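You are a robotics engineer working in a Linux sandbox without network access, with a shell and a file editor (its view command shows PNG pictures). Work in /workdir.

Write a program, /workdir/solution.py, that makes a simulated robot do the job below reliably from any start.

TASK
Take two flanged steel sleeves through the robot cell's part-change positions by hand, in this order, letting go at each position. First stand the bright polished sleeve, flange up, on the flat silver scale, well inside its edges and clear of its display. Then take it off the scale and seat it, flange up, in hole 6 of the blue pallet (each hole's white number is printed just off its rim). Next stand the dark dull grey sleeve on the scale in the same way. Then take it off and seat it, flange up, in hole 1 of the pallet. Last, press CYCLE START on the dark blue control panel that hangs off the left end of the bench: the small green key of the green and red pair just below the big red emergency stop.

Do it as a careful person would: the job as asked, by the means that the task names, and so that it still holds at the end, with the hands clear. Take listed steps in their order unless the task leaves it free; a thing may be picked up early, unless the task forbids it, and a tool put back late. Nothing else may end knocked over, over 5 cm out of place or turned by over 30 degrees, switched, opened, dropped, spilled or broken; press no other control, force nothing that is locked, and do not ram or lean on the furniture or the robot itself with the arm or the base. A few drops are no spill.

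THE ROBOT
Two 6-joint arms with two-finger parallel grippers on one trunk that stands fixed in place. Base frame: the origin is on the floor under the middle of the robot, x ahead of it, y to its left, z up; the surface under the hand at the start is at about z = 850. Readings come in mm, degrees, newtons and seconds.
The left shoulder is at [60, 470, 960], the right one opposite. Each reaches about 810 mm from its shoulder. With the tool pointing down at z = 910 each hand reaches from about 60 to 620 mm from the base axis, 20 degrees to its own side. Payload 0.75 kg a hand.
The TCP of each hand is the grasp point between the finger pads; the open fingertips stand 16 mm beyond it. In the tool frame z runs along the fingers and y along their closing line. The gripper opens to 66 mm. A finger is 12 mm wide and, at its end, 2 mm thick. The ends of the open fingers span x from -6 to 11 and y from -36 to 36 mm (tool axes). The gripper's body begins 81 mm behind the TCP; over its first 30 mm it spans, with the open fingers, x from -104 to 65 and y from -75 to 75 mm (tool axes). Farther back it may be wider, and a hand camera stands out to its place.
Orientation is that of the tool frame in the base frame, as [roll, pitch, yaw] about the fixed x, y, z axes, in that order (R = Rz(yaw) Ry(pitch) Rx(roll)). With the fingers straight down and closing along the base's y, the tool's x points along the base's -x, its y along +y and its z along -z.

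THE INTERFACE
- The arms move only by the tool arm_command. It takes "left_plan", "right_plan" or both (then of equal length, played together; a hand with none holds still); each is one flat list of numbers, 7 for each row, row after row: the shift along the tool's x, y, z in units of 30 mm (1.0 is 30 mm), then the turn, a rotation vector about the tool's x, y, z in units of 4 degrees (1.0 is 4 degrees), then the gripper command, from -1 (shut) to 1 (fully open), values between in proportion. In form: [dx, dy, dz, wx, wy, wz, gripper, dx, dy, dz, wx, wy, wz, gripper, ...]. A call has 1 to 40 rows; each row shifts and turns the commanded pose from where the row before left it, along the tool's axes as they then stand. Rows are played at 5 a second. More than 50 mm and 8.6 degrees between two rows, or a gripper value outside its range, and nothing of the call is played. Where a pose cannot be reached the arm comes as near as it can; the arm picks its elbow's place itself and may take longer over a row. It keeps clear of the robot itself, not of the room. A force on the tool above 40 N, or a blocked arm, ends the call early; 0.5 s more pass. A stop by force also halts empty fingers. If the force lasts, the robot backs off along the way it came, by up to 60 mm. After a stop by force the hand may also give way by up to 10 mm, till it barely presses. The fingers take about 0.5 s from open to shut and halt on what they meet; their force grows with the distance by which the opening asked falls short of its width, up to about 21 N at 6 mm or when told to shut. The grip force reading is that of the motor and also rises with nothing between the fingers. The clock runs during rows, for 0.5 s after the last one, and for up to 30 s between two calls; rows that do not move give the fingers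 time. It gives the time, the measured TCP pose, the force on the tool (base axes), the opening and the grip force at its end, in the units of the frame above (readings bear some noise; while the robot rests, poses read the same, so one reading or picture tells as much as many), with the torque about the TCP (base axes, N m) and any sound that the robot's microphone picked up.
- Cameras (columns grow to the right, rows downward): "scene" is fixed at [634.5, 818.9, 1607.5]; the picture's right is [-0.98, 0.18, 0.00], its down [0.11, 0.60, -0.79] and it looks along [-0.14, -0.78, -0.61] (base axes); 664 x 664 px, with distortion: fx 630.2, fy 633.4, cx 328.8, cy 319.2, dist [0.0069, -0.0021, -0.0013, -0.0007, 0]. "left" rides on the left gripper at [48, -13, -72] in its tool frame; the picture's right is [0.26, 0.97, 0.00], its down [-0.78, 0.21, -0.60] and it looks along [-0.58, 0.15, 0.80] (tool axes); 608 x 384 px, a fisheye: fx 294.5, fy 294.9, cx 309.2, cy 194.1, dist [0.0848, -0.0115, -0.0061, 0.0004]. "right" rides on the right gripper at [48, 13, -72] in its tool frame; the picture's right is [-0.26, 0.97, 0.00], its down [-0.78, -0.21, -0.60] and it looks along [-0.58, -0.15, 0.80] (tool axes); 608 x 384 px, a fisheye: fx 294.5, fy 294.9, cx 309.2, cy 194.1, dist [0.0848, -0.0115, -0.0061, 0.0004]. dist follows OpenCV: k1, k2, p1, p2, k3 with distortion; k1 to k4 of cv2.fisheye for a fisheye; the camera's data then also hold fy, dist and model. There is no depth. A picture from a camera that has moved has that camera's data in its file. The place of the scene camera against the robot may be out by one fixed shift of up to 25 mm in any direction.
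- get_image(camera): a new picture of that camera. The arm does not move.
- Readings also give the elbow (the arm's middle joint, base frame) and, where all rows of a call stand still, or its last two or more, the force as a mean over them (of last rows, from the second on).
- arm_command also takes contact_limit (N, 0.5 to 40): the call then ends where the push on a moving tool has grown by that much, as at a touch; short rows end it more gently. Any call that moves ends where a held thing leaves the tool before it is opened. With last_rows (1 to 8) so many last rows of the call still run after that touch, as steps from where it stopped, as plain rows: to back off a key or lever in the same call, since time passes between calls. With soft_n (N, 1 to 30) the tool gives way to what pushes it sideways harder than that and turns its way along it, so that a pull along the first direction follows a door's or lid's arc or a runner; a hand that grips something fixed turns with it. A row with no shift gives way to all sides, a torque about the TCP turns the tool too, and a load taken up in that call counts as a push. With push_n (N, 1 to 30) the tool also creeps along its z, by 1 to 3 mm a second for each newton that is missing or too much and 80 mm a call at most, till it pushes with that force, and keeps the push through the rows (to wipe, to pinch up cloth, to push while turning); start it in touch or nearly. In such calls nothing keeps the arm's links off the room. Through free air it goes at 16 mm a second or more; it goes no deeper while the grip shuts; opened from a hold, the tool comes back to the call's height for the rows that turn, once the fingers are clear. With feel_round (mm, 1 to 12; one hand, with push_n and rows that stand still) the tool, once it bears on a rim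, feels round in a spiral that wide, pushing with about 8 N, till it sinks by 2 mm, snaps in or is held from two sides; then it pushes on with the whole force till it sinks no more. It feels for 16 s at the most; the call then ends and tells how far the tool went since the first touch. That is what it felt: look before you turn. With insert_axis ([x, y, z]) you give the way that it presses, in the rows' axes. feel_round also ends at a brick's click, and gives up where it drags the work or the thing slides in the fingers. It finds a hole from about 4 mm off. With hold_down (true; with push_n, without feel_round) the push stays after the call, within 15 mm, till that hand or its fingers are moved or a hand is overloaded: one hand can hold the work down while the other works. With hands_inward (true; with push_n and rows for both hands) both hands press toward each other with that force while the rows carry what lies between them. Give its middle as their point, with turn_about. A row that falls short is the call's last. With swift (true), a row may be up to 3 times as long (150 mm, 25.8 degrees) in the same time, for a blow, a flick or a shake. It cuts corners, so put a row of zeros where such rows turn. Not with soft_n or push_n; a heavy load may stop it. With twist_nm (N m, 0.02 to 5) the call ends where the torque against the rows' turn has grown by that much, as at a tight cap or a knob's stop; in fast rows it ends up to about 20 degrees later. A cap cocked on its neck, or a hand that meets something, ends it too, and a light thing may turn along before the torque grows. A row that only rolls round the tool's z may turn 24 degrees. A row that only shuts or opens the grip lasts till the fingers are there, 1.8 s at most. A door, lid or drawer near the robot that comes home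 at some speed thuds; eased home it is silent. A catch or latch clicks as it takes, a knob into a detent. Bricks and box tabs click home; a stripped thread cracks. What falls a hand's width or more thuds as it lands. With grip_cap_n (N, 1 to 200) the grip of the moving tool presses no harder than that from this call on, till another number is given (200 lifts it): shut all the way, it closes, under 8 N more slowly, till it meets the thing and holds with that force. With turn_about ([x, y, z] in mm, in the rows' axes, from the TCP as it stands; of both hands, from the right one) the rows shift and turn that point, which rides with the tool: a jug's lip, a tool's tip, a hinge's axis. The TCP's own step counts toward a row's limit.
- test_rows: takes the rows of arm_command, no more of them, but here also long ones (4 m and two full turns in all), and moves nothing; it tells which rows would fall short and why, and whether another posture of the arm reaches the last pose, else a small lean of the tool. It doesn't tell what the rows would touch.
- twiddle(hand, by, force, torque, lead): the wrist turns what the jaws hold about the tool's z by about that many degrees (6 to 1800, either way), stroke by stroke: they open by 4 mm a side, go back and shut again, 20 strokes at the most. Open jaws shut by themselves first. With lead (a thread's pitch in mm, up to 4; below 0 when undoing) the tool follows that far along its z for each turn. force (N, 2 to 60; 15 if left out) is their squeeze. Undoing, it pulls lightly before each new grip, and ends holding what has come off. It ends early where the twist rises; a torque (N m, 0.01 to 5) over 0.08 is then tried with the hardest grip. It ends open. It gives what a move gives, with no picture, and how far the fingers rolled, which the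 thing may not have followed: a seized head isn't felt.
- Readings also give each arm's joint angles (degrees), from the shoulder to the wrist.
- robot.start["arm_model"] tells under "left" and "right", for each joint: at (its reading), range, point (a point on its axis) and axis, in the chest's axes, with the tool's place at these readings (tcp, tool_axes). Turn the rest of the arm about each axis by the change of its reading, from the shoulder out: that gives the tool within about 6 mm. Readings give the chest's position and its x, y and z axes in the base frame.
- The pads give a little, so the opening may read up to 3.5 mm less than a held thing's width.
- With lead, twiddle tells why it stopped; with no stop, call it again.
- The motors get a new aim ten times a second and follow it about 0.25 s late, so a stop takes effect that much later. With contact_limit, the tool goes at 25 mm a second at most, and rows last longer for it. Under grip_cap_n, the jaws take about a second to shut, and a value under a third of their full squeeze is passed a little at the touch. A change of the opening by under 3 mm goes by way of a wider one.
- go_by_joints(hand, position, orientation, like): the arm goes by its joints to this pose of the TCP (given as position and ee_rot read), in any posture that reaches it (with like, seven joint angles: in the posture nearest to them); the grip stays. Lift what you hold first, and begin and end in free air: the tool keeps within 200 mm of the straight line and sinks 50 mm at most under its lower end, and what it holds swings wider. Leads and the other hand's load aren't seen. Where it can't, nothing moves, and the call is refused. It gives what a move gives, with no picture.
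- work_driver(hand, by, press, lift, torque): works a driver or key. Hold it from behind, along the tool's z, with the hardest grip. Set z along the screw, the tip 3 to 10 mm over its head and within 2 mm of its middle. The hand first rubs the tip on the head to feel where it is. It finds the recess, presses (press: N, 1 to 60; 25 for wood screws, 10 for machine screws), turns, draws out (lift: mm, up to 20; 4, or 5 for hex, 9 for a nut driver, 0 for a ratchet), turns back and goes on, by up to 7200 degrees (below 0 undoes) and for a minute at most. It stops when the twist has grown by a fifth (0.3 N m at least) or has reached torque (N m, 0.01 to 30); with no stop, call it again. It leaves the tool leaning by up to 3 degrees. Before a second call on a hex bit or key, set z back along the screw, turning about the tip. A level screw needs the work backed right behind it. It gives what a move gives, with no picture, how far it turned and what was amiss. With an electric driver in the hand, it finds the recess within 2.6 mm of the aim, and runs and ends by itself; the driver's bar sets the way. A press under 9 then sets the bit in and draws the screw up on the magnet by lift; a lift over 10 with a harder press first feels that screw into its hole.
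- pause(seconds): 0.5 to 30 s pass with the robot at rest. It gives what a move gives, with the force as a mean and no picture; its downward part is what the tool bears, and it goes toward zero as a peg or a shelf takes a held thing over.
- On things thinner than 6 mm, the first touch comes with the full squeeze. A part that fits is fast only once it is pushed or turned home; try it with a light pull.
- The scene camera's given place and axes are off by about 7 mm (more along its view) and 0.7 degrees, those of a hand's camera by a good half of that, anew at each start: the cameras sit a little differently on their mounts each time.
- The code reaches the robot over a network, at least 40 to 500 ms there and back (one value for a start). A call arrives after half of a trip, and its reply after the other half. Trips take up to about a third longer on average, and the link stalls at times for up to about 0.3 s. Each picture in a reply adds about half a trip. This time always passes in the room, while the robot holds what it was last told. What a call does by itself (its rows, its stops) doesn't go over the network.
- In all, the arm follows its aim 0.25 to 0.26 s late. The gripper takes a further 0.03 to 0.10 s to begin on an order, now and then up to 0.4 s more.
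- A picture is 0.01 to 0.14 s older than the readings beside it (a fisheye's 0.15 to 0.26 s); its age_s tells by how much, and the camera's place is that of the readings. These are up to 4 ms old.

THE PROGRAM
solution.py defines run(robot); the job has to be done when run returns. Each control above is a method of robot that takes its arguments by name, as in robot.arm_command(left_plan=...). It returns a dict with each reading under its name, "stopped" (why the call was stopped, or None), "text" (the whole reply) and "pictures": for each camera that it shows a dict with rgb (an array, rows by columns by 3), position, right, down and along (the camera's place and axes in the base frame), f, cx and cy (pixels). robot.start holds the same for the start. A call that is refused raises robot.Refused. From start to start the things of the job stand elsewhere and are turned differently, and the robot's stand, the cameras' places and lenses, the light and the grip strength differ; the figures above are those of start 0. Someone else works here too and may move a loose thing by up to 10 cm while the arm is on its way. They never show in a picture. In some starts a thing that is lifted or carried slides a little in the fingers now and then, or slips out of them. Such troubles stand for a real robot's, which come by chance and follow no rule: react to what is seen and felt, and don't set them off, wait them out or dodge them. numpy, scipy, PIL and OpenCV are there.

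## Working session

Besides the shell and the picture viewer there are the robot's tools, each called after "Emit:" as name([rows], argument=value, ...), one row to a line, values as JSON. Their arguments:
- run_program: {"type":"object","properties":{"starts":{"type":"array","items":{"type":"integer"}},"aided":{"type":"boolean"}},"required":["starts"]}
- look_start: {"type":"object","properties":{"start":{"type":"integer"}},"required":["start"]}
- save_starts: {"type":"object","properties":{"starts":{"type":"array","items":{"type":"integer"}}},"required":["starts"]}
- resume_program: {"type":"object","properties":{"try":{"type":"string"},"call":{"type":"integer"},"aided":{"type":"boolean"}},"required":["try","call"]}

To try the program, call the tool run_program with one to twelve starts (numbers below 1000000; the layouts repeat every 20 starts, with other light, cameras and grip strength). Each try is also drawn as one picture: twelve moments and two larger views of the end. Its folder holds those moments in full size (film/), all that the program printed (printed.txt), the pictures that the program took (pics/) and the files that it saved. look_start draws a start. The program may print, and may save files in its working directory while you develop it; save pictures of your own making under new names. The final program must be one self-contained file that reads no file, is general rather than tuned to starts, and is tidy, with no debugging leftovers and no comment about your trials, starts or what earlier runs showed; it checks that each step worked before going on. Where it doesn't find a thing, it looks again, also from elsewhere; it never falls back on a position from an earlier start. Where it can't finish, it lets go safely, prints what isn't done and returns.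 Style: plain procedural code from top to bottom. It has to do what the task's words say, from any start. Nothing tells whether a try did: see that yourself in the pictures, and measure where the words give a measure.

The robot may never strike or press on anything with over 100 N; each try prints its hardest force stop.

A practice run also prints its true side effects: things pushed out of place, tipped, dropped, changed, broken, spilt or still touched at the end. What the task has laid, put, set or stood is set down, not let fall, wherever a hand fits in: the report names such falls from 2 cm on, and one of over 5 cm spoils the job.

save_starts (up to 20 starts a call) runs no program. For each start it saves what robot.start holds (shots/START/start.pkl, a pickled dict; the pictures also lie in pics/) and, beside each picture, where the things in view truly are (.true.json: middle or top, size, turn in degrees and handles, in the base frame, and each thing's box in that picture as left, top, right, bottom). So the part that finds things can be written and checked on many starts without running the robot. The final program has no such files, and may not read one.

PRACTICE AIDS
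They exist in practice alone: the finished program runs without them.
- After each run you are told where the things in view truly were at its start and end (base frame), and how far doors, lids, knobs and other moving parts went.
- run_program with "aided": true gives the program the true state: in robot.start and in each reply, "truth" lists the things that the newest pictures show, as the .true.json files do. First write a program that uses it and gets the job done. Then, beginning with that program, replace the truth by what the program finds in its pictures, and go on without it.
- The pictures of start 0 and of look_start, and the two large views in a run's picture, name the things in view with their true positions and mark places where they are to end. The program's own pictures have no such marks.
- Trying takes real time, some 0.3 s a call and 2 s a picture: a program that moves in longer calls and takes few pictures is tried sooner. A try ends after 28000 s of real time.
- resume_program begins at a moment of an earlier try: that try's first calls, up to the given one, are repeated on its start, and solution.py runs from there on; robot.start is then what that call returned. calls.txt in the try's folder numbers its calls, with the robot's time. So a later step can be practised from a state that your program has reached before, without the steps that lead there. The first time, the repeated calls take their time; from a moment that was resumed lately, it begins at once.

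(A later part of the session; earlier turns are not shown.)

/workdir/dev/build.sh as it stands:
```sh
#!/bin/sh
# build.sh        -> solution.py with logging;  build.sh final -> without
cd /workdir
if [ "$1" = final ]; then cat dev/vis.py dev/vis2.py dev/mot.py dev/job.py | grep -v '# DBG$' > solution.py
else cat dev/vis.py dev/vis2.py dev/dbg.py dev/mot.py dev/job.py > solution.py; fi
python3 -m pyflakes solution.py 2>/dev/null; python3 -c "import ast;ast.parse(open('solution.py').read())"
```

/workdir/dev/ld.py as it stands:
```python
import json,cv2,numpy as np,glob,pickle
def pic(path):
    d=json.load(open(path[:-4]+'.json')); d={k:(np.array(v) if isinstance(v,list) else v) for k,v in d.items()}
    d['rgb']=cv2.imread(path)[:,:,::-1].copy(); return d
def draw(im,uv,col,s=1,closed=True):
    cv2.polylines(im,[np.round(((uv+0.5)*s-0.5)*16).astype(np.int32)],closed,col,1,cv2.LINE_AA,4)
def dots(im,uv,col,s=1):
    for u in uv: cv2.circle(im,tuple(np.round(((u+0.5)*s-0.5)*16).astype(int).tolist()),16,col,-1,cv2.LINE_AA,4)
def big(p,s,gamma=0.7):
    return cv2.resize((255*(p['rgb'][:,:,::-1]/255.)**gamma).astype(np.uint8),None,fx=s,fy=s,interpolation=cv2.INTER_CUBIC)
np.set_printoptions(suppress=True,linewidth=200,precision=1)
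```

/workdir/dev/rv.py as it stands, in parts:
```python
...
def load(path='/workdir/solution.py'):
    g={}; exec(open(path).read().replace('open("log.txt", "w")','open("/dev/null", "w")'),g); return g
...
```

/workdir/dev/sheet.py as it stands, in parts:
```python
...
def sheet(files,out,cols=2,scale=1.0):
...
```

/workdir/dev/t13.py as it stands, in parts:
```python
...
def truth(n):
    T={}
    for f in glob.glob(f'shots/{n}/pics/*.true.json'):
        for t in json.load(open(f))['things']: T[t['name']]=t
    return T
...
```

```bash
cd /workdir && cat dev/vis.py
```

```text
import cv2
import numpy as np
from scipy.ndimage import map_coordinates
from scipy.spatial.transform import Rotation

UP = np.array([0.0, 0.0, 1.0])
BENCH_Z = 850.0
SIDE = {"left": 1.0, "right": -1.0}

PALLET_HALF = np.array([83.5, 119.0])
PALLET_TOP = 30.0
HOLE_RADIUS = 19.2
HOLES = {n + 1: np.array([40.0 - 80.0 * (n // 3), 78.0 - 78.0 * (n % 3), 0.0]) for n in range(6)}


def unit(v):
    return v / np.linalg.norm(v, axis=-1, keepdims=True)


def turn(degrees):
    return Rotation.from_rotvec(np.asarray(degrees, float), degrees=True).as_matrix()


def turn_of(R):
    return Rotation.from_matrix(R).as_rotvec(degrees=True)


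def ring(radius, count, z=0.0):
    """Points and counter-clockwise tangents of a level circle."""
    a = np.linspace(0, 2 * np.pi, count, endpoint=False)
    return (np.c_[radius * np.cos(a), radius * np.sin(a), np.full(count, z)],
            np.c_[-np.sin(a), np.cos(a), np.zeros(count)])


def segment(a, b, count, first=0.04, last=0.96):
    a, b = np.array(a, float), np.array(b, float)
    return a + np.linspace(first, last, count)[:, None] * (b - a), np.tile(unit(b - a), (count, 1))


def joined(parts):
    return tuple(np.concatenate(column) for column in zip(*parts))


def make_view(picture):
    axes = np.stack([picture["right"], picture["down"], picture["along"]], 1)
    view = dict(picture, R=Rotation.from_matrix(axes).as_matrix(), p=np.array(picture["position"], float))
    view["rgb"] = cv2.GaussianBlur(np.asarray(picture["rgb"], np.float32), (0, 0), 0.6)
    view["free"] = cv2.erode(np.ones(view["rgb"].shape[:2], np.float32), np.ones((7, 7)), borderValue=0)
    return view


def project(view, points):
    x, y, z = np.moveaxis((points - view["p"]) @ view["R"], -1, 0)
    k = view.get("dist", np.zeros(5))
    if view.get("model") == "fisheye":
        r = np.hypot(x, y) + 1e-9
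        t = np.minimum(np.arctan2(r, z), 1.6)
        s = t * np.polyval([k[3], k[2], k[1], k[0], 1], t * t) / r
        u, v = x * s, y * s
    else:
        a, b = np.clip([x, y] / np.maximum(z, 1e-3), -2, 2)
        r2 = a * a + b * b
        s = np.polyval([k[4], k[1], k[0], 1], r2)
        u = a * s + 2 * k[2] * a * b + k[3] * (r2 + 2 * a * a)
        v = b * s + 2 * k[3] * a * b + k[2] * (r2 + 2 * b * b)
    return np.stack([view["f"] * u + view["cx"], view.get("fy", view["f"]) * v + view["cy"]], -1)


def sample(image, pixels):
    at = [pixels[..., 1], pixels[..., 0]]
    if image.ndim == 2:
        return map_coordinates(image, at, order=1, mode="nearest")
    return np.stack([map_coordinates(image[..., c], at, order=1, mode="nearest") for c in range(3)], -1)


def outline(view, model, p, R):
    """Pixels of a model's edge points and the edges' normals in the picture."""
    points = model[0] @ R.T + p
    pixels = project(view, points)
    along = unit(project(view, points + 0.1 * model[1] @ R.T) - pixels + 1e-12)
    return pixels, np.c_[-along[:, 1], along[:, 0]]


def find_edges(image, pixels, normals, signs, reach):
    """Offset and strength of the best step along each normal: rising (1), falling (-1) or either (0)."""
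    steps = np.arange(-reach - 1, reach + 1.01, 0.5)
    profile = sample(image, pixels[:, None] + steps[:, None] * normals[:, None])
    change = profile[:, 4:] - profile[:, :-4]
    steps = steps[2:-2]
    if image.ndim == 2:
        change = change[..., None]
    strength = np.where(signs[:, None] == 0, np.sqrt((change ** 2).mean(2)), signs[:, None] * change.mean(2))
    best = (strength * (1 - 0.5 * (steps / reach) ** 2)).argmax(1).clip(1, len(steps) - 2)
    before, peak, after = (strength[np.arange(len(best)), best + d] for d in (-1, 0, 1))
    fine = np.clip(0.5 * (before - after) / np.minimum(before - 2 * peak + after, -1e-6), -1, 1)
    return steps[best] + 0.5 * fine, peak


def fit_edges(view, image, model, p, R, slack, reaches, contrast):
    """Moves a model (points, tangents, signs) from the pose p, R till its edges lie on the picture's.

    slack gives how far the pose may be off (3 shifts, 3 turns). Returns the pose, the share of the
    visible points that lie on an edge, and the number of visible points."""
    def posed(x):
        return p + x[:3], turn(x[3:]) @ R

    def pixels_at(x):
        shift, axes = posed(x)
        return project(view, model[0] @ axes.T + shift)

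    x, slack = np.zeros(6), np.asarray(slack, float)
    for reach in reaches:
        pixels, normals = outline(view, model, *posed(x))
        offsets, strength = find_edges(image, pixels, normals, model[2], reach)
        visible = sample(view["free"], pixels) > 0.5
        usable = visible & (strength > contrast)
        targets = pixels + offsets[:, None] * normals
        scale = max(0.3 * reach, 0.5)
        for _ in range(3):
            now = pixels_at(x)
            error = ((now - targets) * normals).sum(1)
            J = np.stack([((pixels_at(x + 0.01 * d) - now) * normals).sum(1) / 0.01 for d in np.eye(6)], 1)
            weight = usable / (1 + (error / scale) ** 2) / (2 * scale) ** 2
            x = x - np.linalg.solve(J.T * weight @ J + np.diag(slack ** -2), J.T * weight @ error + x / slack ** 2)
    on_edge = usable & (np.abs(error) < 0.9)
    return dict(p=posed(x)[0], R=posed(x)[1], share=on_edge.sum() / max(visible.sum(), 1), seen=visible.sum())


def top_view(view, image, centre, half, step):
    """The picture as it lies on the level plane through centre: x runs down the rows, y along them."""
    span = np.arange(-half, half + 0.01, step)
    grid = np.stack(np.broadcast_arrays(span[:, None], span[None], 0.0), -1) + centre
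    u, v = np.moveaxis(project(view, grid).astype(np.float32), -1, 0)
    return cv2.remap(image, u, v, cv2.INTER_LINEAR), cv2.remap(view["free"], u, v, cv2.INTER_NEAREST), grid


def camera_mount(hand):
    """Nominal place and axes of a hand's camera in its tool frame."""
    s = SIDE[hand]
    along, right = unit(np.array([-0.5768, 0.1528 * s, 0.8025])), np.array([0.256 * s, 0.9667, 0.0])
    down = unit(np.cross(along, right))
    return np.array([48.1, -12.6 * s, -71.6]), np.stack([np.cross(down, along), down, along], 1)


def finger_corners(side, opening):
    """A finger's outline in the tool frame: back, the two corners of the tip, inner edge."""
    corners = np.array([[16.3, 48.0, -20.0], [9.1, 32.5, 15.75], [-0.76, 32.3, 15.35], [-20.3, 37.5, -40.0]])
    return (corners - [0, 33 - opening / 2, 0]) * [1, side, 1]


def calibrate_camera(hand, picture):
    """Where the camera truly sits on the hand, from the outline of the open fingers."""
    view = make_view(picture)
    view["p"], view["R"] = camera_mount(hand)
    parts = []
    for side in (1, -1):
        c = finger_corners(side, 66)
        for part in (segment(c[0], c[1], 14), segment(c[1], c[2], 6, 0.2, 0.8), segment(c[2], c[3], 16)):
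            parts.append(part + (np.full(len(part[0]), side),))
    model = joined(parts)
    light = np.minimum(view["rgb"].max(2), 130)
    pixels, normals = outline(view, model, np.zeros(3), np.eye(3))
    shifts = np.mgrid[-10:11:2, -10:11:2, -12:13:3].reshape(3, -1).T
    pixels = project(view, model[0] + shifts[:, None])
    outward = 4 * normals * model[2][:, None]
    score = np.clip(sample(light, pixels + outward) - sample(light, pixels - outward), -30, 30).sum(1)
    fit = fit_edges(view, light, model, shifts[score.argmax()], np.eye(3), [6, 6, 6, 0.4, 0.4, 0.4], (8, 5, 3, 2, 2), 8)
    return fit["R"].T @ (view["p"] - fit["p"]), fit["R"].T @ view["R"], fit["share"]


def hide(view, points, margin=9):
    hull = cv2.convexHull(project(view, points).clip(-3000, 3000).astype(np.int32))
    cv2.fillConvexPoly(view["free"], hull, 0)
    cv2.polylines(view["free"], [hull], True, 0, margin)


def hand_view(hand, picture, mount, opening, twist=np.eye(3), shift=0.0):
    view = make_view(picture)
    p, R = camera_mount(hand)
    view["tool_R"] = view["R"] @ R.T
    view["tool_p"] = view["p"] - view["tool_R"] @ p + shift
    view["tool_R"] = twist @ view["tool_R"]
    view["p"], view["R"] = view["tool_p"] + view["tool_R"] @ mount[0], view["tool_R"] @ mount[1]
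    for side in (1, -1):
        c = finger_corners(side, opening)
        root = np.array([c[0], c[3], c[3] + [-10, 0, -35], c[0] + [0, 30 * side, -55], c[0] + [3, 30 * side, -8]])
        for part in (c, root):
            hide(view, part @ view["tool_R"].T + view["tool_p"])
    return view


def blueness(view):
    return view["rgb"][..., 2] - view["rgb"][..., 0]


def fit_pallet(view, p, R, slack=(15, 15, 15, 4, 4, 4), reaches=(10, 7, 4, 3, 2, 2)):
    parts = [(ring(HOLE_RADIUS, 36)[0] + hole, ring(HOLE_RADIUS, 36)[1], np.ones(36)) for hole in HOLES.values()]
    corners = np.c_[PALLET_HALF * [[1, -1], [1, 1], [-1, 1], [-1, -1]], np.zeros(4)]
    for a, b in zip(corners, np.roll(corners, -1, 0)):
        if np.cross(b - a, UP) @ ((view["p"] - p) @ R - a) < 0:
            parts.append(segment(a, b, 30) + (-np.ones(30),))
    points, tangents, signs = joined(parts)
    return fit_edges(view, blueness(view), (points, tangents, signs), p, R, slack, reaches, 10)


FLANGE_RADIUS, FLANGE_THICKNESS = 29.0, 12.0
BODY_RADIUS, SLEEVE_HEIGHT = 17.5, 62.0
# Circular edges of a flange: radius, depth, step in brightness going outward, and the part of the
# circle that shows it (-1 is the far side, 1 the side that faces the camera).
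FLANGE_EDGES = ((28.0, 0.0, 0, -1.0, -0.5), (28.0, 0.0, 0, 0.5, 1.0), (29.0, 1.0, 0, 0.5, 1.0),
                (29.0, 12.1, 0, 0.6, 1.0), (19.9, 0.0, 1, -1.0, -0.3), (19.9, 0.0, 1, 0.6, 1.0),
                (17.05, 0.0, -1, 0.4, 1.0), (17.05, 0.0, -1, -1.0, -0.6), (10.9, 0.0, 1, 0.3, 1.0),
                (10.9, 0.0, 0, -1.0, -0.3))


def flange_model(view, p, R):
    """The edges of a sleeve's flange that show from this view."""
    toward = (view["p"] - p) @ R
    level = np.hypot(*toward[:2])
    parts = []
    for radius, depth, sign, first, last in FLANGE_EDGES:
        if depth == 0 or level > 1.5 * FLANGE_RADIUS:
            points, tangents = ring(radius, int(3.2 * radius), -depth)
            facing = points[:, :2] @ toward[:2] / (radius * level)
            keep = (facing >= first) & (facing <= last)
            parts.append((points[keep], tangents[keep], np.full(keep.sum(), sign)))
    if level > 0.5 * toward[2] > FLANGE_RADIUS / 4 and level > 1.5 * FLANGE_RADIUS:
        for side in (1, -1):
            angle = np.arctan2(toward[1], toward[0]) + side * np.arccos(FLANGE_RADIUS / level)
            rim = FLANGE_RADIUS * np.array([np.cos(angle), np.sin(angle), 0])
            parts.append(segment(rim - 2 * UP, rim - 9 * UP, 6) + (np.zeros(6),))
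    return joined(parts)


def edge_maps(view, blur):
    """How strongly the picture rises along each of 16 directions, spread by blur pixels."""
    grey = np.log(view["rgb"].mean(2) + 20)
    gx, gy = (cv2.Sobel(grey, cv2.CV_32F, *order, scale=0.125) for order in ((1, 0), (0, 1)))
    norm = (gx * gx + gy * gy + 0.02 ** 2) ** 1.5
    kernel = cv2.getStructuringElement(cv2.MORPH_ELLIPSE, (2 * blur + 1,) * 2)
    rises = [np.maximum(gx * np.cos(a) + gy * np.sin(a), 0) ** 3 / norm for a in np.arange(16) * np.pi / 8]
    return np.stack([cv2.blur(cv2.dilate(rise.astype(np.float32), kernel), (3, 3)) for rise in rises])


def fit_flange(view, p, R, spread=5.0, lean=3.0):
    """Pose of a sleeve's top face that lies within about spread mm and lean degrees of the given one."""
    pixels_per_mm = view["f"] / np.linalg.norm(p - view["p"])
    model = flange_model(view, p, R)
    pixels, normals = outline(view, model, p, R)
    sight = unit(p - view["p"])
    across = unit(np.cross(view["R"][:, 1], sight))
    step = max(2.5 / pixels_per_mm, spread / 7)
    span = np.arange(-np.ceil(spread / step), np.ceil(spread / step) + 1) * step
    grid = np.stack(np.meshgrid(span, span, np.linspace(-spread, spread, 5)), -1).reshape(-1, 3)
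    shifts = grid @ np.stack([across, np.cross(sight, across), sight])
    height, width = view["free"].shape
    column, row = np.moveaxis(project(view, model[0] @ R.T + p + shifts[:, None]).round().astype(int), -1, 0)
    row, column = row.clip(0, height - 1), column.clip(0, width - 1)
    maps = edge_maps(view, 1)
    direction = np.round(np.arctan2(normals[:, 1], normals[:, 0]) * 8 / np.pi).astype(int)
    rising, falling = maps[direction % 16, row, column], maps[(direction + 8) % 16, row, column]
    score = np.where(model[2] == 0, np.maximum(rising, falling), np.where(model[2] > 0, rising, falling))
    score = (score * view["free"][row, column]).sum(1)
    fits = []
    slack = (8, 8, 8, lean, lean, 0.01)
    for _ in range(4):
        shift = shifts[score.argmax()]
        score[np.linalg.norm((shifts - shift) / step, axis=1) < 1.8] = -1
        fits.append(fit_edges(view, view["rgb"], model, p + shift, R, slack, (4, 3, 2, 2), 3))
    best = max(fits, key=lambda f: f["share"])
    model = flange_model(view, best["p"], best["R"])
    fits = [fit_edges(view, view["rgb"], model, best["p"], turn(nod * lean * across) @ best["R"], slack, (3, 2, 2), 3)
            for nod in (0, -0.8, 0.8)]
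    return max(fits, key=lambda f: f["share"])


def peaks(score, count, apart):
    found = []
    score = score.copy()
    for _ in range(count):
        row, column = np.unravel_index(score.argmax(), score.shape)
        found.append((score[row, column], row, column))
        cv2.circle(score, (int(column), int(row)), apart, -1e9, -1)
    return found


def flange_candidates(view, centre, half, count):
    """Places on the level through centre that look like rings of a flange's size."""
    image, free, grid = top_view(view, view["rgb"], centre, half + 32, 1.0)
    image = np.log(cv2.GaussianBlur(image, (0, 0), 0.8) + 15)
    gx, gy = (cv2.Sobel(image, cv2.CV_32F, *order, scale=0.125) for order in ((0, 1), (1, 0)))
    norm = ((gx * gx + gy * gy).mean(2) + 0.015 ** 2) / np.maximum(free, 1e-6)
    even, odd = (gx * gx - gy * gy).mean(2) / norm, (2 * gx * gy).mean(2) / norm
    x, y = np.mgrid[-32:33, -32:33]
    radius, angle = np.hypot(x, y), np.arctan2(y, x)
    score = 0
    for r, width in ((28.3, 1.2), (18.3, 1.8), (10.3, 1.2)):
        band = np.exp(-0.5 * ((radius - r) / width) ** 2)
        band /= 3 * band.sum()
        score = score + cv2.filter2D(even, -1, band * np.cos(2 * angle)) + cv2.filter2D(odd, -1, band * np.sin(2 * angle))
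    return [(value, grid[row + 32, column + 32]) for value, row, column in peaks(score[32:-32, 32:-32], count, 25)]


def find_flanges(view, centre, half, heights, count):
    """The upright sleeves whose top lies within half of centre, at about one of the heights above it."""
    candidates = [c for z in heights for c in flange_candidates(view, centre + z * UP, half, count)]
    found = []
    for rings, p in sorted(candidates, key=lambda c: -c[0]):
        if rings > 0.42 and all(np.linalg.norm(p - other["p"]) > 45 for other in found):
            fit = dict(fit_flange(view, p, np.eye(3), 8), rings=rings)
            if fit["seen"] > 100 and fit["share"] + rings > 1.15:
                found.append(fit)
    return found


def flange_brightness(view, fit):
    points = np.vstack([ring(r, 24)[0] for r in (13.5, 22.5, 25.5)]) @ fit["R"].T + fit["p"]
    pixels = project(view, points)
    return float(np.median(sample(view["rgb"], pixels).mean(1)[sample(view["free"], pixels) > 0.5]))


def best_placing(evidence, draw_template, half, step, angles):
    """Cell and turn at which a template, drawn over points x, y, matches the evidence best."""
    span = np.arange(-half, half + 0.01, step)
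    x, y = np.meshgrid(span, span, indexing="ij")
    best = (-np.inf,)
    for angle in angles:
        c, s = np.cos(np.radians(angle)), np.sin(np.radians(angle))
        template = draw_template(c * x + s * y, c * y - s * x).astype(np.float32)
        score = cv2.filter2D(evidence, -1, template / np.abs(template).sum(), borderType=cv2.BORDER_CONSTANT)
        best = max(best, peaks(score, 1, 1)[0] + (angle,))
    return best


def pallet_template(x, y):
    outside = np.maximum(np.abs(x) - PALLET_HALF[0], np.abs(y) - PALLET_HALF[1])
    in_hole = np.min([np.hypot(x - h[0], y - h[1]) for h in HOLES.values()], 0) < HOLE_RADIUS
    return np.where(in_hole, -2.0, np.where(outside < 0, 1.0, np.where(outside < 25, -1.0, 0.0)))


def find_pallet(view, centre, half):
    """Pose of the middle of the pallet's top, turned so that the holes bear the numbers in HOLES."""
    rgb = view["rgb"]
    blue = np.clip(((rgb[..., 2] - rgb[..., 0]) / (rgb[..., 2] + rgb[..., 0] + 60) - 0.2) * 10, -1, 1)
    image, free, grid = top_view(view, blue, centre, half + 130, 4.0)
    _, row, column, angle = best_placing(image * free, pallet_template, 180, 4.0, range(-90, 90, 6))
    start = grid[row, column]
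    fits = [fit_pallet(view, start + [dx, dy, 0], turn(angle * UP)) for dx, dy in ((0, 0), (9, 0), (-9, 0), (0, 9), (0, -9))]
    fit = max(fits, key=lambda f: f["share"])
    fit = fit_pallet(view, fit["p"], fit["R"], reaches=(4, 3, 2, 2))
    if numeral_whiteness(view, fit["p"], fit["R"] @ turn(180 * UP)) > numeral_whiteness(view, fit["p"], fit["R"]):
        fit["R"] = fit["R"] @ turn(180 * UP)
    return fit


NUMERAL_OFFSET = np.array([-28.0, 26.0, 0.0])


def numeral_whiteness(view, p, R):
    patch = np.mgrid[-7:8, -5:6, 0:1].reshape(3, -1).T
    shares = []
    for hole in HOLES.values():
        pixels = project(view, (hole + NUMERAL_OFFSET + patch) @ R.T + p)
        if sample(view["free"], pixels).min() > 0.5:
            shares.append(sample(view["rgb"][..., 0], pixels).std())
    return np.median(shares) if shares else 0.0
```

```bash
cd /workdir && cat dev/vis2.py dev/dbg.py dev/exp3.py dev/rv.py dev/lg.sh; ls runs
```

```text
SCALE_HALF = np.array([108.0, 83.2])
SCALE_TOP, SCALE_CORNER = 18.0, 16.0
DISPLAY_CENTRE, DISPLAY_HALF = np.array([-88.0, 0.0, 0.0]), np.array([12.0, 30.0])


def warmth(view):
    rgb = view["rgb"]
    return (rgb[..., 0] - rgb[..., 2]) / (rgb[..., 0] + rgb[..., 2] + 60)


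def scale_template(x, y):
    outside = np.hypot(np.maximum(np.abs(x) - SCALE_HALF[0] + 20, 0), np.maximum(np.abs(y) - SCALE_HALF[1] + 20, 0)) - 20
    return np.where(outside < -30, 0.5, np.where(outside < 0, 1.0, np.where(outside < 24, -1.0, 0.0)))


def scale_model():
    corners = np.c_[SCALE_HALF * [[1, -1], [1, 1], [-1, 1], [-1, -1]], np.zeros(4)]
    parts = []
    for a, b in zip(corners, np.roll(corners, -1, 0)):
        along = SCALE_CORNER * unit(b - a)
        parts.append(segment(a + along, b - along, 45, 0, 1))
        points, tangents = ring(SCALE_CORNER, 28)
        keep = (points[:, :2] * a[:2] > 1).all(1)
        parts.append((points[keep] + a - SCALE_CORNER * np.sign(a), tangents[keep]))
    points, tangents = joined(parts)
    return points, tangents, np.zeros(len(points))


def fit_scale(view, p, R, spread=0.0):
    pixels_per_mm = view["f"] / max(np.linalg.norm(p - view["p"]), 150)
    reaches = [max(2.0, mm * pixels_per_mm) for mm in (7, 5, 3, 2, 1)]
    shifts = np.unique(np.mgrid[-1:2, -1:2, 0:1].reshape(3, -1).T * spread, axis=0)
    fits = [fit_edges(view, view["rgb"], scale_model(), p + shift, R, (15, 15, 3, 1.5, 1.5, 4), reaches, 6) for shift in shifts]
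    return max(fits, key=lambda f: f["share"] * f["seen"])


def display_greenness(view, p, R):
    patch = np.mgrid[-9:10:2, -26:27:2, 0:1].reshape(3, -1).T + DISPLAY_CENTRE
    greenness = []
    for points in (patch, patch + [30, 0, 0]):
        pixels = project(view, points @ R.T + p)
        if sample(view["free"], pixels).mean() < 0.7:
            return 0.0
        r, g, b = sample(view["rgb"], pixels).T
        greenness.append(np.median((2 * g - r - b) / (2 * g + r + b + 40)))
    return greenness[0] - greenness[1]


def find_scale(view, centre, half):
    """Pose of the middle of the scale's top, with x pointing away from its display."""
    image, free, grid = top_view(view, warmth(view), centre, half + 135, 3.0)
    wood = np.percentile(image[free > 0.5], 85) if free.any() else 0.0
    grey = np.clip(np.minimum(wood - 0.09 - image, image + 0.17) * 25, -1, 1).astype(np.float32)
    match, row, column, angle = best_placing(grey * free, scale_template, 171, 3.0, range(-90, 90, 4))
    fit = fit_scale(view, grid[row, column], turn(angle * UP))
    fit["match"] = match
    fit["display"] = display_greenness(view, fit["p"], fit["R"]) - display_greenness(view, fit["p"], fit["R"] @ turn(180 * UP))
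    if fit["display"] < 0:
        fit["display"], fit["R"] = -fit["display"], fit["R"] @ turn(180 * UP)
    return fit


# The panel's frame lies on the face of the start key: x into the panel, y to the left, z up.
KEY_RADIUS, STOP_KEY = 9.0, np.array([0.0, -28.0, 0.0])
COLLAR_RADIUS, COLLAR = 31.5, np.array([2.0, -19.0, 74.0])


def upright_ring(centre, radius, count):
    points, tangents = ring(radius, count)
    return points[:, [2, 0, 1]] + centre, tangents[:, [2, 0, 1]], np.zeros(count)


def fit_key(view, p, R, slack=(15, 10, 10, 4, 4, 15)):
    model = joined([upright_ring(np.zeros(3), KEY_RADIUS, 40), upright_ring(STOP_KEY, KEY_RADIUS, 40),
                    upright_ring(COLLAR, COLLAR_RADIUS, 60)])
    return fit_edges(view, view["rgb"], model, p, R, slack, (5, 4, 3, 2, 2), 12)


def colour_spots(mask):
    count, _, stats, centres = cv2.connectedComponentsWithStats(mask.astype(np.uint8))
    return [(centres[i], np.sqrt(stats[i, 4] / np.pi)) for i in range(1, count) if stats[i, 4] > 25]


def sight_line(view, pixel):
    """Direction in which a hand camera sees a pixel."""
    offset = (pixel - [view["cx"], view["cy"]]) / [view["f"], view["fy"]]
    angle = radius = np.linalg.norm(offset) + 1e-9
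    for _ in range(8):
        angle = radius / np.polyval([*view["dist"][::-1], 1], angle * angle)
    return view["R"] @ np.append(np.sin(angle) * offset / radius, np.cos(angle))


def key_pairs(view):
    """Poses of all green keys that have a red key of the same size close to their right."""
    r, g, b = np.moveaxis(view["rgb"], -1, 0)
    pairs = []
    for green, green_size in colour_spots((g > 1.25 * r + 6) & (g > 1.1 * b + 6)):
        for red, red_size in colour_spots((r > 1.4 * g + 8) & (r > 1.4 * b + 8)):
            if 0.6 < green_size / red_size < 1.5 and 2.0 < np.linalg.norm(green - red) / red_size < 4.2:
                a, c = sight_line(view, green), sight_line(view, red)
                right = unit(np.cross(a, UP))
                if unit(c - a) @ right > 0.85:
                    distance = np.linalg.norm(STOP_KEY) / np.linalg.norm(c - a)
                    pairs.append((view["p"] + distance * a, turn(np.degrees(np.arctan2(a[1], a[0])) * UP)))
    return pairs


def find_key(view):
    """Pose of the green key of the pair that lies below the emergency stop's yellow collar, or None."""
    r, g, b = np.moveaxis(view["rgb"], -1, 0)
    yellow = (np.minimum(r, g) > 1.35 * b + 12) & (r < 1.4 * g) & (g < 1.3 * r)
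    fits = []
    for p, R in key_pairs(view):
        for nearer, heading in ((1.0, 0), (0.97, 15), (0.97, -15), (0.87, 30), (0.87, -30)):
            fit = fit_key(view, view["p"] + nearer * (p - view["p"]), turn(heading * UP) @ R)
            pixels = project(view, upright_ring(COLLAR, COLLAR_RADIUS - 4, 60)[0] @ fit["R"].T + fit["p"])
            if sample(yellow.astype(np.float32), pixels).mean() > 0.3:
                fits.append(fit)
    return max(fits, key=lambda f: f["share"], default=None)


np.set_printoptions(suppress=True, precision=1, linewidth=200)  # DBG
LOG = []  # DBG
def dbg(*a):  # DBG
    LOG.append(" ".join("%.2f" % x if isinstance(x, (float, np.floating)) else str(x) for x in a))  # DBG
    open("log.txt", "w").write("\n".join(LOG) + "\n")  # DBG
LOOKS = []  # DBG
def dbg_look(arm):  # DBG
    import pickle  # DBG
    LOOKS.append({k: arm[k] for k in ("hand", "mount", "opening", "twist", "shift", "held")})  # DBG
    pickle.dump(LOOKS, open("looks.pkl", "wb"))  # DBG
    dbg("  [look %d %s]" % (len(LOOKS) - 1, arm["hand"]))  # DBG
def fs(f):  # DBG
    return "None" if f is None else "%s %s sh %.2f n %d" % (f["p"], turn_of(f["R"]), f["share"], f["seen"]) + "".join(" %s %.3f" % (k, f[k]) for k in ("rings", "match", "display", "shine") if k in f)  # DBG
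CALLS = []  # DBG
def dbg_call(arm, reply, p, R):  # DBG
    import pickle  # DBG
    arm["text"] = reply["text"]  # DBG
    h = arm["hand"]  # DBG
    CALLS.append(dict(hand=h, q=reply[h + "_joint angles"], F=arm["force"], held=arm["held"] is not None, p=arm["p"] - arm["shift"], aim=p - arm["shift"], aim_R=R, t=reply["time"], stopped=reply["stopped"], line=len(LOG)))  # DBG
    pickle.dump(CALLS, open("calls.pkl", "wb"))  # DBG
    for l in reply["text"].splitlines():  # DBG
        if any(w in l.lower() for w in ("sound", "heard", "click", "thud")): dbg("SOUND", l[:200])  # DBG


def rep(arm, tag):
    w = unit(wrist_of(arm, arm["p"], arm["R"]))
    print(tag, arm["p"], "lagz %.0f" % (arm["p"] - arm["aim_p"])[2], "rho %.0f" % reach_of(arm), "tilt %.1f" % np.degrees(np.arccos(-arm["R"][2, 2])), "Fout %.0f F %.0f" % (arm["force"] @ w, np.linalg.norm(arm["force"])), np.array(CALLS[-1]["q"])[[1, 3]], arm["opening"])


def run(robot):
    arm = dict(robot=robot, hand="left", twist=np.eye(3), shift=np.zeros(3), grip=-1.0, held=1, parked=False, shoulder=np.array([60, 470, 960.]))
    take_readings(arm, robot.start)
    arm["aim_p"] = np.array([615.9637825127011, -29.306783685029668, 916.7521782792439])
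    arm["aim_R"] = np.array([[-0.4219607461799367, 0.6455826303472997, 0.6365313787058196], [0.29317353544614494, 0.7615386772240675, -0.578020865718379], [-0.8579034950373366, -0.05728796108850611, -0.5106071706478896]])
    out = unit((arm["p"] - arm["shoulder"]) * LEVEL)
    R = arm["R"]
    for k in range(5):
        lag = (arm["p"] - arm["aim_p"])[2]
        s = nudge(arm, -22 * out + (lag + 12) * UP, turn_to(arm, R), speed=4.0)
        rep(arm, "STOP" if s else "ok")
    robot.get_image(camera="left")
    lift(arm, 48); rep(arm, "lifted")
    s = nudge(arm, -100 * out, speed=12.0); rep(arm, "STOP" if s else "ok")
    robot.get_image(camera="left")
import sys,glob,pickle; sys.path.insert(0,'/workdir/dev')
from ld import *; from sheet import sheet
def load(path='/workdir/solution.py'):
    g={}; exec(open(path).read().replace('open("log.txt", "w")','open("/dev/null", "w")'),g); return g
def looks(d):
    L=pickle.load(open(d+'/looks.pkl','rb')); F=[f for f in sorted(glob.glob(d+'/pics/*.png')) if 'scene' not in f and '000_' not in f]
    assert len(L)==len(F),(len(L),len(F)); return list(zip(L,F))
def view(g,d,n):
    l,f=looks(d)[n]; v=g['hand_view'](l['hand'],pic(f),l['mount'],l['opening'],l['twist'],l['shift']); v['file']=f; v['held']=l['held']; return v
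if __name__=='__main__':
    sheet([looks(a.split(':')[0])[int(a.split(':')[1])][1] for a in sys.argv[1:]],'/workdir/dev/z.png',2)
#!/bin/sh
# lg.sh dir [pattern-to-drop]
cut -c1-190 $1/log.txt | sed 's/  */ /g; s/\[ /[/g' | grep -Ev "${2:-^ \[look|lift|lower| settled}"
002_start0
003_start0
003_start3
003_start5
003_start9
004_start0
005_start0
005_start6
006_start0
007_start0
007_start8
007_start9
008_start0
008_start8
008_start9
009_start8
010_start8
011_start8
```

```bash
cd /workdir && sed -i 's/reach_of(arm)/np.linalg.norm(wrist_now(arm))/' dev/exp3.py && dev/build.sh && cat dev/exp3.py >> solution.py && echo ok
```

```text
ok
```

Emit:
resume_program(try="008_start8", call=162)

```text
start 8: the program ran to its end; ended at 353 s after 20 calls; force stops 0; side effects: raw is still touched; picture: runs/012_start8/film.png
truly, at the start (base frame, mm): polished sleeve middle [428.0, 177.0, 881.0], turned 76.0 degrees; bench scale pan top [418.0, -254.0, 868.0], turned -90.0 degrees; pallet nest 6 top [350.0, -102.0, 858.0], turned -90.0 degrees; dull sleeve middle [618.0, -24.0, 881.0], turned 148.0 degrees; pallet nest 1 top [430.0, 54.0, 858.0], turned -90.0 degrees; cycle start key middle [830.0, 374.0, 1118.0], slid to -0.0 (shut 0.0, open 2.0); bench scale tare button middle [314.0, -309.0, 869.0], slid to -0.0 (shut 0.0, open 2.0); path clear button middle [590.0, -488.0, 916.0], slid to -0.0 (shut 0.0, open 4.0); bench scale middle [400.0, -254.0, 859.0], turned -90.0 degrees; path selector middle [605.0, -435.0, 919.0], turned to 40.0 degrees (shut 0.0, open 120.0); fixture key middle [537.0, -240.0, 941.0], turned -90.0 degrees; touch pad five middle [585.0, -340.0, 911.0], slid to -0.0 (shut 0.0, open 5.0); plain spare fixture key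 middle [521.0, -240.0, 909.0], turned to 0.0 degrees (shut 0.0, open 80.0)
truly, at the end (base frame, mm): polished sleeve middle [350.0, -100.0, 889.0], turned 62.0 degrees; bench scale pan top [418.0, -254.0, 868.0], turned -90.0 degrees; pallet nest 6 top [350.0, -102.0, 858.0], turned -90.0 degrees; dull sleeve middle [468.0, 113.0, 952.0], turned 149.0 degrees; pallet nest 1 top [430.0, 54.0, 858.0], turned -90.0 degrees; cycle start key middle [830.0, 374.0, 1118.0], slid to -0.0 (shut 0.0, open 2.0); parts pallet middle [390.0, -24.0, 865.0], turned -90.0 degrees; touch pad one middle [595.0, -140.0, 921.0], slid to -0.0 (shut 0.0, open 5.0); sponge middle [740.0, 100.0, 866.0]; bench scale tare button middle [314.0, -309.0, 869.0], slid to -0.0 (shut 0.0, open 2.0); fixture key ring middle [521.0, -240.0, 930.0], turned to 0.0 degrees (shut 0.0, open 360.0); fixture key middle [537.0, -240.0, 941.0], turned -90.0 degrees; plain spare fixture key middle [521.0, -240.0, 909.0], turned to 0.0 degrees (shut 0.0, open 80.0); fixture key switch middle [551.0, -240.0, 941.0], turned to -0.0 degrees (shut 0.0, open 90.0); touch pad two middle [735.0, -150.0, 1021.0], slid to -0.0 (shut 0.0, open 5.0); path clear button middle [590.0, -488.0, 916.0], slid to -0.0 (shut 0.0, open 4.0)
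truly, parts that move: cycle start key slides from 0 (shut) to 2 (open) mm: -0 at the start, -0 to -0 on the way, -0 at the end; bench scale tare button slides from 0 (shut) to 2 (open) mm: -0 at the start, -0 to -0 on the way, -0 at the end; path clear button slides from 0 (shut) to 4 (open) mm: -0 at the start, -0 to -0 on the way, -0 at the end; path selector turns from 0 (shut) to 120 (open) degrees: 40 at the start, 40 to 40 on the way, 40 at the end; touch pad five slides from 0 (shut) to 5 (open) mm: -0 at the start, -0 to -0 on the way, -0 at the end; plain spare fixture key turns from 0 (shut) to 80 (open) degrees: 0 at the start, 0 to 0 on the way, 0 at the end; touch pad one slides from 0 (shut) to 5 (open) mm: -0 at the start, -0 to -0 on the way, -0 at the end; touch pad two slides from 0 (shut) to 5 (open) mm: -0 at the start, -0 to -0 on the way, -0 at the end
ok [601.  -14.1 911.4] lagz -12 rho 558 tilt 58.4 Fout 31 F 32 [50.5 56.8] 55.8
ok [585.1  -0.3 911.4] lagz -12 rho 537 tilt 58.6 Fout 27 F 28 [45.6 66.4] 55.8
ok [569.7  14.2 911.2] lagz -12 rho 516 tilt 58.8 Fout 26 F 26 [41.3 74.6] 55.8
ok [554.1  28.7 911.5] lagz -12 rho 495 tilt 58.7 Fout 24 F 24 [37.5 81.8] 55.8
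ok [536.5  44.8 911.3] lagz -12 rho 471 tilt 58.6 Fout 22 F 23 [33.5 89.1] 55.8
lifted [537.8  46.3 962.7] lagz -57 rho 480 tilt 58.7 Fout -3 F 16 [28.8 86.4] 55.8
ok [465.7 109.6 982.6] lagz -37 rho 390 tilt 59.9 Fout 17 F 23 [ 11.1 111.1] 55.8
```

```bash
cd /workdir && ls runs/012_start8/pics | tail -5; cat dev/sheet.py; python3 - <<'E'
import sys,glob; sys.path.insert(0,'dev')
from sheet import sheet
F=sorted(glob.glob('runs/012_start8/pics/*left*.png'))[-2:]
sheet(F,'dev/z.png',2)
E
```

```text
204_left.json
204_left.png
219_left.json
219_left.png
import sys,cv2,numpy as np,glob
def sheet(files,out,cols=2,scale=1.0):
    ims=[]
    for f in files:
        im=cv2.imread(f) if isinstance(f,str) else f
        if isinstance(f,str): cv2.putText(im,f.split('/')[-1][:-4],(3,14),0,0.5,(0,255,255),1)
        ims.append(im)
    h=max(i.shape[0] for i in ims); w=max(i.shape[1] for i in ims)
    ims=[cv2.copyMakeBorder(i,0,h-i.shape[0]+2,0,w-i.shape[1]+2,cv2.BORDER_CONSTANT) for i in ims]
    while len(ims)%cols: ims.append(np.zeros_like(ims[0]))
    im=np.vstack([np.hstack(ims[i:i+cols]) for i in range(0,len(ims),cols)])
    if scale!=1: im=cv2.resize(im,None,fx=scale,fy=scale,interpolation=cv2.INTER_AREA if scale<1 else cv2.INTER_CUBIC)
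    cv2.imwrite(out,im)
if __name__=='__main__':
    sheet(sys.argv[4:],sys.argv[1],int(sys.argv[2]),float(sys.argv[3]))
```

View /workdir/dev/z.png

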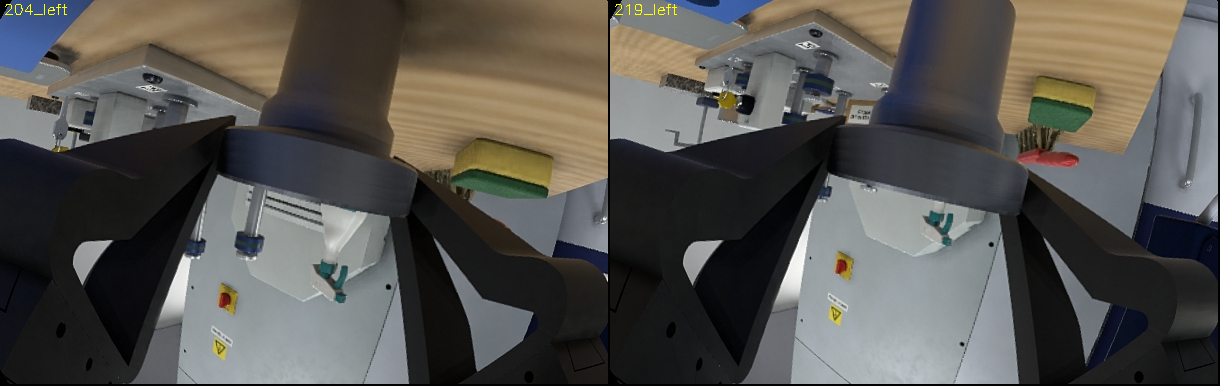

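```bash
cd /workdir
cat dev/t13.py; cat dev/t18.py; python3 - <<'E'
import json,glob,numpy as np
np.set_printoptions(suppress=True,precision=0,linewidth=200)
for s in range(20):
    T={}
    for f in glob.glob(f'shots/{s}/pics/*.true.json')+glob.glob(f'shots/{s}/*.true.json'):
        d=json.load(open(f))
        for t in (d if isinstance(d,list) else d.get('things',d)):
            T[t['name']]=t
    if s==0: print({k:(v.get('middle') or v.get('top')) for k,v in T.items()})
    g=lambda n:np.array(T[n].get('middle') or T[n].get('top')) if n in T else np.full(3,np.nan)
    pal=g('parts pallet'); 
    out=[]
    for n in('dull sleeve','polished sleeve'):
        p=g(n); v=np.array([60,470])-p[:2]; d=np.linalg.norm(v); v/=d
        free=0
        for k in range(0,300,2):
            q=p[:2]+k*v; o=np.maximum(np.abs(q-pal[:2])-[85,120],0)
            if np.linalg.norm(o)<17.5+12: break
            free=k
        out+= [p[:2],round(d),round(np.hypot(p[0]-60,p[1]+470)),free]
    print(s,pal[:2],*out,g('touch pad one'))
E
```

```text
import json,glob,numpy as np,pickle
def truth(n):
    T={}
    for f in glob.glob(f'shots/{n}/pics/*.true.json'):
        for t in json.load(open(f))['things']: T[t['name']]=t
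    return T
SH={'L':np.array([60,470,960.]),'R':np.array([60,-470,960.])}
def need(a,p,zs,lim=592):
    d=np.hypot(*(p[:2]-SH[a][:2]))
    for t in range(0,75):
        s,c=np.sin(np.radians(t)),np.cos(np.radians(t))
        if all(np.hypot(d-200*s,z+200*c-960)<=lim for z in zs): return t
    return 99
if __name__=='__main__':
  for n in range(20):
    T=truth(n)
    k='pallet nest 6' if 'pallet nest 6' in T else None
    C=np.array(T['pallet nest 6']['top'])+[40,78,0] if k else np.array(T['pallet nest 1']['top'])-[40,78,0]
    pan=C+[28,-230,0]; P=np.array(T['polished sleeve']['centre']); D=np.array(T['dull sleeve']['centre'])
    o=f'{n:2d} C{C[:2]} P{P[:2]} D{D[:2]} '
    for a in 'LR':
        sp=pan+([-30,33,0] if a=='L' else [0,0,0])
        o+=f'| {a}: pol {need(a,P,[904,935])} dull {need(a,D,[904,935])} scale {need(a,sp,[924,950])} h1 {need(a,C+[40,78,0],[914,960])} h6 {need(a,C-[40,78,0],[914,960])} '
    print(o.replace('.',''))
import sys; sys.path.insert(0,'dev')
from t13 import truth,SH
from rv import load
import numpy as np,time
g=load(); g['dbg']=lambda *a:None
for n in range(20):
    T=truth(n); C=np.array(T['pallet nest 6']['top'])+[40,78,0] if 'pallet nest 6' in T else np.array(T['pallet nest 1']['top'])-[40,78,0]
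    C[2]=880
    cell=dict(pallet=dict(p=C,R=np.eye(3)),scale=dict(p=C+[10,-230,-12],R=np.eye(3)),mishaps=[],
      arms={h:dict(hand=h,shoulder=SH[h[0].upper()],twist=np.eye(3)) for h in('left','right')},
      sleeves={k:np.array(T[k+' sleeve']['centre'])+[0,0,31] for k in('polished','dull')})
    o='%2d '%n; t=time.time()
    for name,hole in(('polished',6),('dull',1)):
        o+=' | '
        for goal,after in(('scale',hole),(hole,None)):
            for i in range(5):
                if g['place_of'](cell,cell['sleeves'][name])==goal: break
                h,tilt,spot,place=g['plan_move'](cell,name,goal,after); cell['sleeves'][name]=spot
                ref=cell['scale']['p']+[18,0,0] if place=='scale' else C
                o+='%s%d>%s%s '%(h[0],tilt,place,'' if place in(1,6) else '(%d,%d)'%tuple((spot-ref)[:2].round()))
    print(o,'%.1fs'%(time.time()-t))
{'polished sleeve': None, 'bench scale pan': [379.0, -190.0, 868.0], 'pallet nest 6': [311.0, -38.0, 858.0], 'dull sleeve': None, 'pallet nest 1': [391.0, 118.0, 858.0], 'cycle start key': None, 'bench scale tare button': None, 'path clear button': None, 'path selector': None, 'fixture key': None, 'touch pad five': None, 'plain spare fixture key': None, 'bench scale': None}Traceback (most recent call last):
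  File "<stdin>", line 14, in <module>
IndexError: too many indices for array: array is 0-dimensional, but 1 were indexed
```

```bash
cd /workdir && cat > dev/t19.py <<'E'
import sys; sys.path.insert(0,'dev')
from t13 import truth
import numpy as np
np.set_printoptions(suppress=True,precision=0,linewidth=200)
for s in range(20):
    T=truth(s)
    g=lambda n:np.array(T[n].get('centre') or T[n].get('top')) if n in T else np.full(3,np.nan)
    pal=np.array(T['pallet nest 6']['top'])+[40,78,0] if 'pallet nest 6' in T else np.array(T['pallet nest 1']['top'])-[40,78,0]
    out=[]
    for n in('dull sleeve','polished sleeve'):
        p=g(n); v=np.array([60,470])-p[:2]; d=np.linalg.norm(v); v/=d
        free=0
        for k in range(0,300,2):
            q=p[:2]+k*v; o=np.maximum(np.abs(q-pal[:2])-[85,120],0)
            if np.linalg.norm(o)<17.5+12: break
            free=k
        out+= [p[:2],round(d),round(np.hypot(p[0]-60,p[1]+470)),free,'|']
    print(s,pal[:2],*out,g('touch pad one'))
E
python3 dev/t19.py; dev/build.sh; python3 dev/t18.py
```

```text
0 [351.  40.] [627.  99.] 678 803 298 | [483. 124.] 546 729 22 | [nan nan nan]
1 [340.  54.] [626.  37.] 713 760 214 | [450.  53.] 571 652 0 | [nan nan nan]
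2 [342. -10.] [615. -20.] 740 715 214 | [491.  56.] 598 680 46 | [nan nan nan]
3 [334.  40.] [596.  80.] 663 768 298 | [454. 151.] 507 735 6 | [nan nan nan]
4 [340. -32.] [491.  14.] 627 648 52 | [412. 131.] 489 696 298 | [nan nan nan]
5 [390.  35.] [616.  57.] 693 766 138 | [534. 178.] 557 803 298 | [nan nan nan]
6 [390.  97.] [640.  67.] 706 790 164 | [504. 175.] 533 783 0 | [nan nan nan]
7 [390.  21.] [606.  79.] 672 774 128 | [510. 114.] 574 737 6 | [nan nan nan]
8 [390. -24.] [618. -24.] 745 714 150 | [428. 177.] 470 744 298 | [nan nan nan]
9 [340.  96.] [489. 110.] 560 721 44 | [380. 174.] 436 719 0 | [nan nan nan]
10 [328.  40.] [517. -32.] 679 633 110 | [459. 156.] 508 742 22 | [nan nan nan]
11 [390.  55.] [633. 108.] 678 814 158 | [498. 125.] 558 739 0 | [nan nan nan]
12 [340.  79.] [511. -51.] 689 616 86 | [491. 180.] 519 780 44 | [nan nan nan]
13 [340.  81.] [504.  81.] 590 708 64 | [451. 168.] 494 748 0 | [nan nan nan]
14 [340. 119.] [561.  39.] 661 714 140 | [380. 197.] 421 740 0 | [nan nan nan]
15 [390.  14.] [579.  -4.] 703 698 100 | [526. 193.] 542 810 298 | [nan nan nan]
16 [340.  92.] [495.  40.] 612 670 56 | [380. 170.] 439 716 0 | [nan nan nan]
17 [349.  40.] [590.  -3.] 710 706 168 | [477. 134.] 536 734 16 | [nan nan nan]
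18 [340.  51.] [645.  39.] 727 775 238 | [450. 140.] 511 724 0 | [nan nan nan]
19 [328.  90.] [480. 133.] 538 735 48 | [368. 168.] 431 708 0 | [nan nan nan]
 0  | l15>pallet(0,-39) r15>scale(0,0) r15>6  | l46>pallet(0,39) r29>scale(0,0) r29>pallet(0,39) l15>1  0.5s
 1  | l15>pallet(0,-39) r15>scale(0,0) r15>6  | l59>pallet(0,39) r31>scale(0,0) r31>pallet(0,39) l15>1  0.6s
 2  | l23>pallet(0,-39) r15>scale(0,0) r15>6  | l63>pallet(0,39) r16>scale(0,0) r31>1  0.5s
 3  | l15>pallet(0,-39) r15>scale(0,0) r15>6  | l41>pallet(0,39) r27>scale(0,0) r27>pallet(0,39) l15>1  0.5s
 4  | l15>pallet(0,39) r15>scale(0,0) r15>6  | l31>pallet(0,39) r15>scale(0,0) r25>1  0.6s
 5  | l17>pallet(0,-39) r15>scale(0,0) r15>6  | l51>pallet(0,0) r24>scale(0,0) r24>pallet(0,0) l15>1  0.4s
 6  | l15>pallet(0,-39) r30>scale(0,0) r15>6  | l56>pallet(40,-39) r36>scale(0,0) r36>pallet(40,-39) l15>1  0.7s
 7  | l20>pallet(0,-39) r15>scale(0,0) r15>6  | l44>pallet(0,39) r30>scale(0,0) r30>pallet(0,39) l15>1  0.6s
 8  | l15>pallet(0,39) r20>scale(0,0) r15>6  | l63>pallet(0,39) r20>scale(0,0) r35>1  0.6s
 9  | l35>scale(-24,27) r15>6  | l35>scale(-24,27) l35>1  0.3s
10  | l15>pallet(0,-39) r15>scale(0,0) r15>6  | l46>pallet(0,39) r26>scale(0,0) r26>pallet(0,39) l15>1  0.6s
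11  | l15>pallet(0,-39) r20>scale(0,0) r15>6  | l46>pallet(40,-39) r26>scale(0,0) r26>pallet(40,-39) l19>1  0.5s
12  | l40>scale(-24,27) r15>6  | r28>scale(-24,27) l40>1  0.3s
13  | l39>scale(-24,27) r15>6  | l39>scale(-24,27) l39>1  0.4s
14  | l30>scale(-24,27) r15>6  | l41>pallet(0,39) l30>scale(-24,27) l30>1  0.7s
15  | l22>pallet(0,-39) r15>scale(0,0) r15>6  | l55>pallet(0,39) r28>scale(0,0) r28>pallet(0,39) l15>1  0.6s
16  | l36>scale(-24,27) r15>6  | l36>scale(-24,27) l36>1  0.3s
17  | l15>pallet(0,-39) r15>scale(0,0) r15>6  | l58>pallet(0,39) r29>scale(0,0) r29>pallet(0,39) l15>1  0.6s
18  | l15>pallet(0,-39) r15>scale(0,0) r15>6  | l63>pallet(0,39) r31>scale(0,0) r31>pallet(0,39) l15>1  0.6s
19  | l35>scale(-24,27) r15>6  | l35>scale(-24,27) l35>1  0.4s
```

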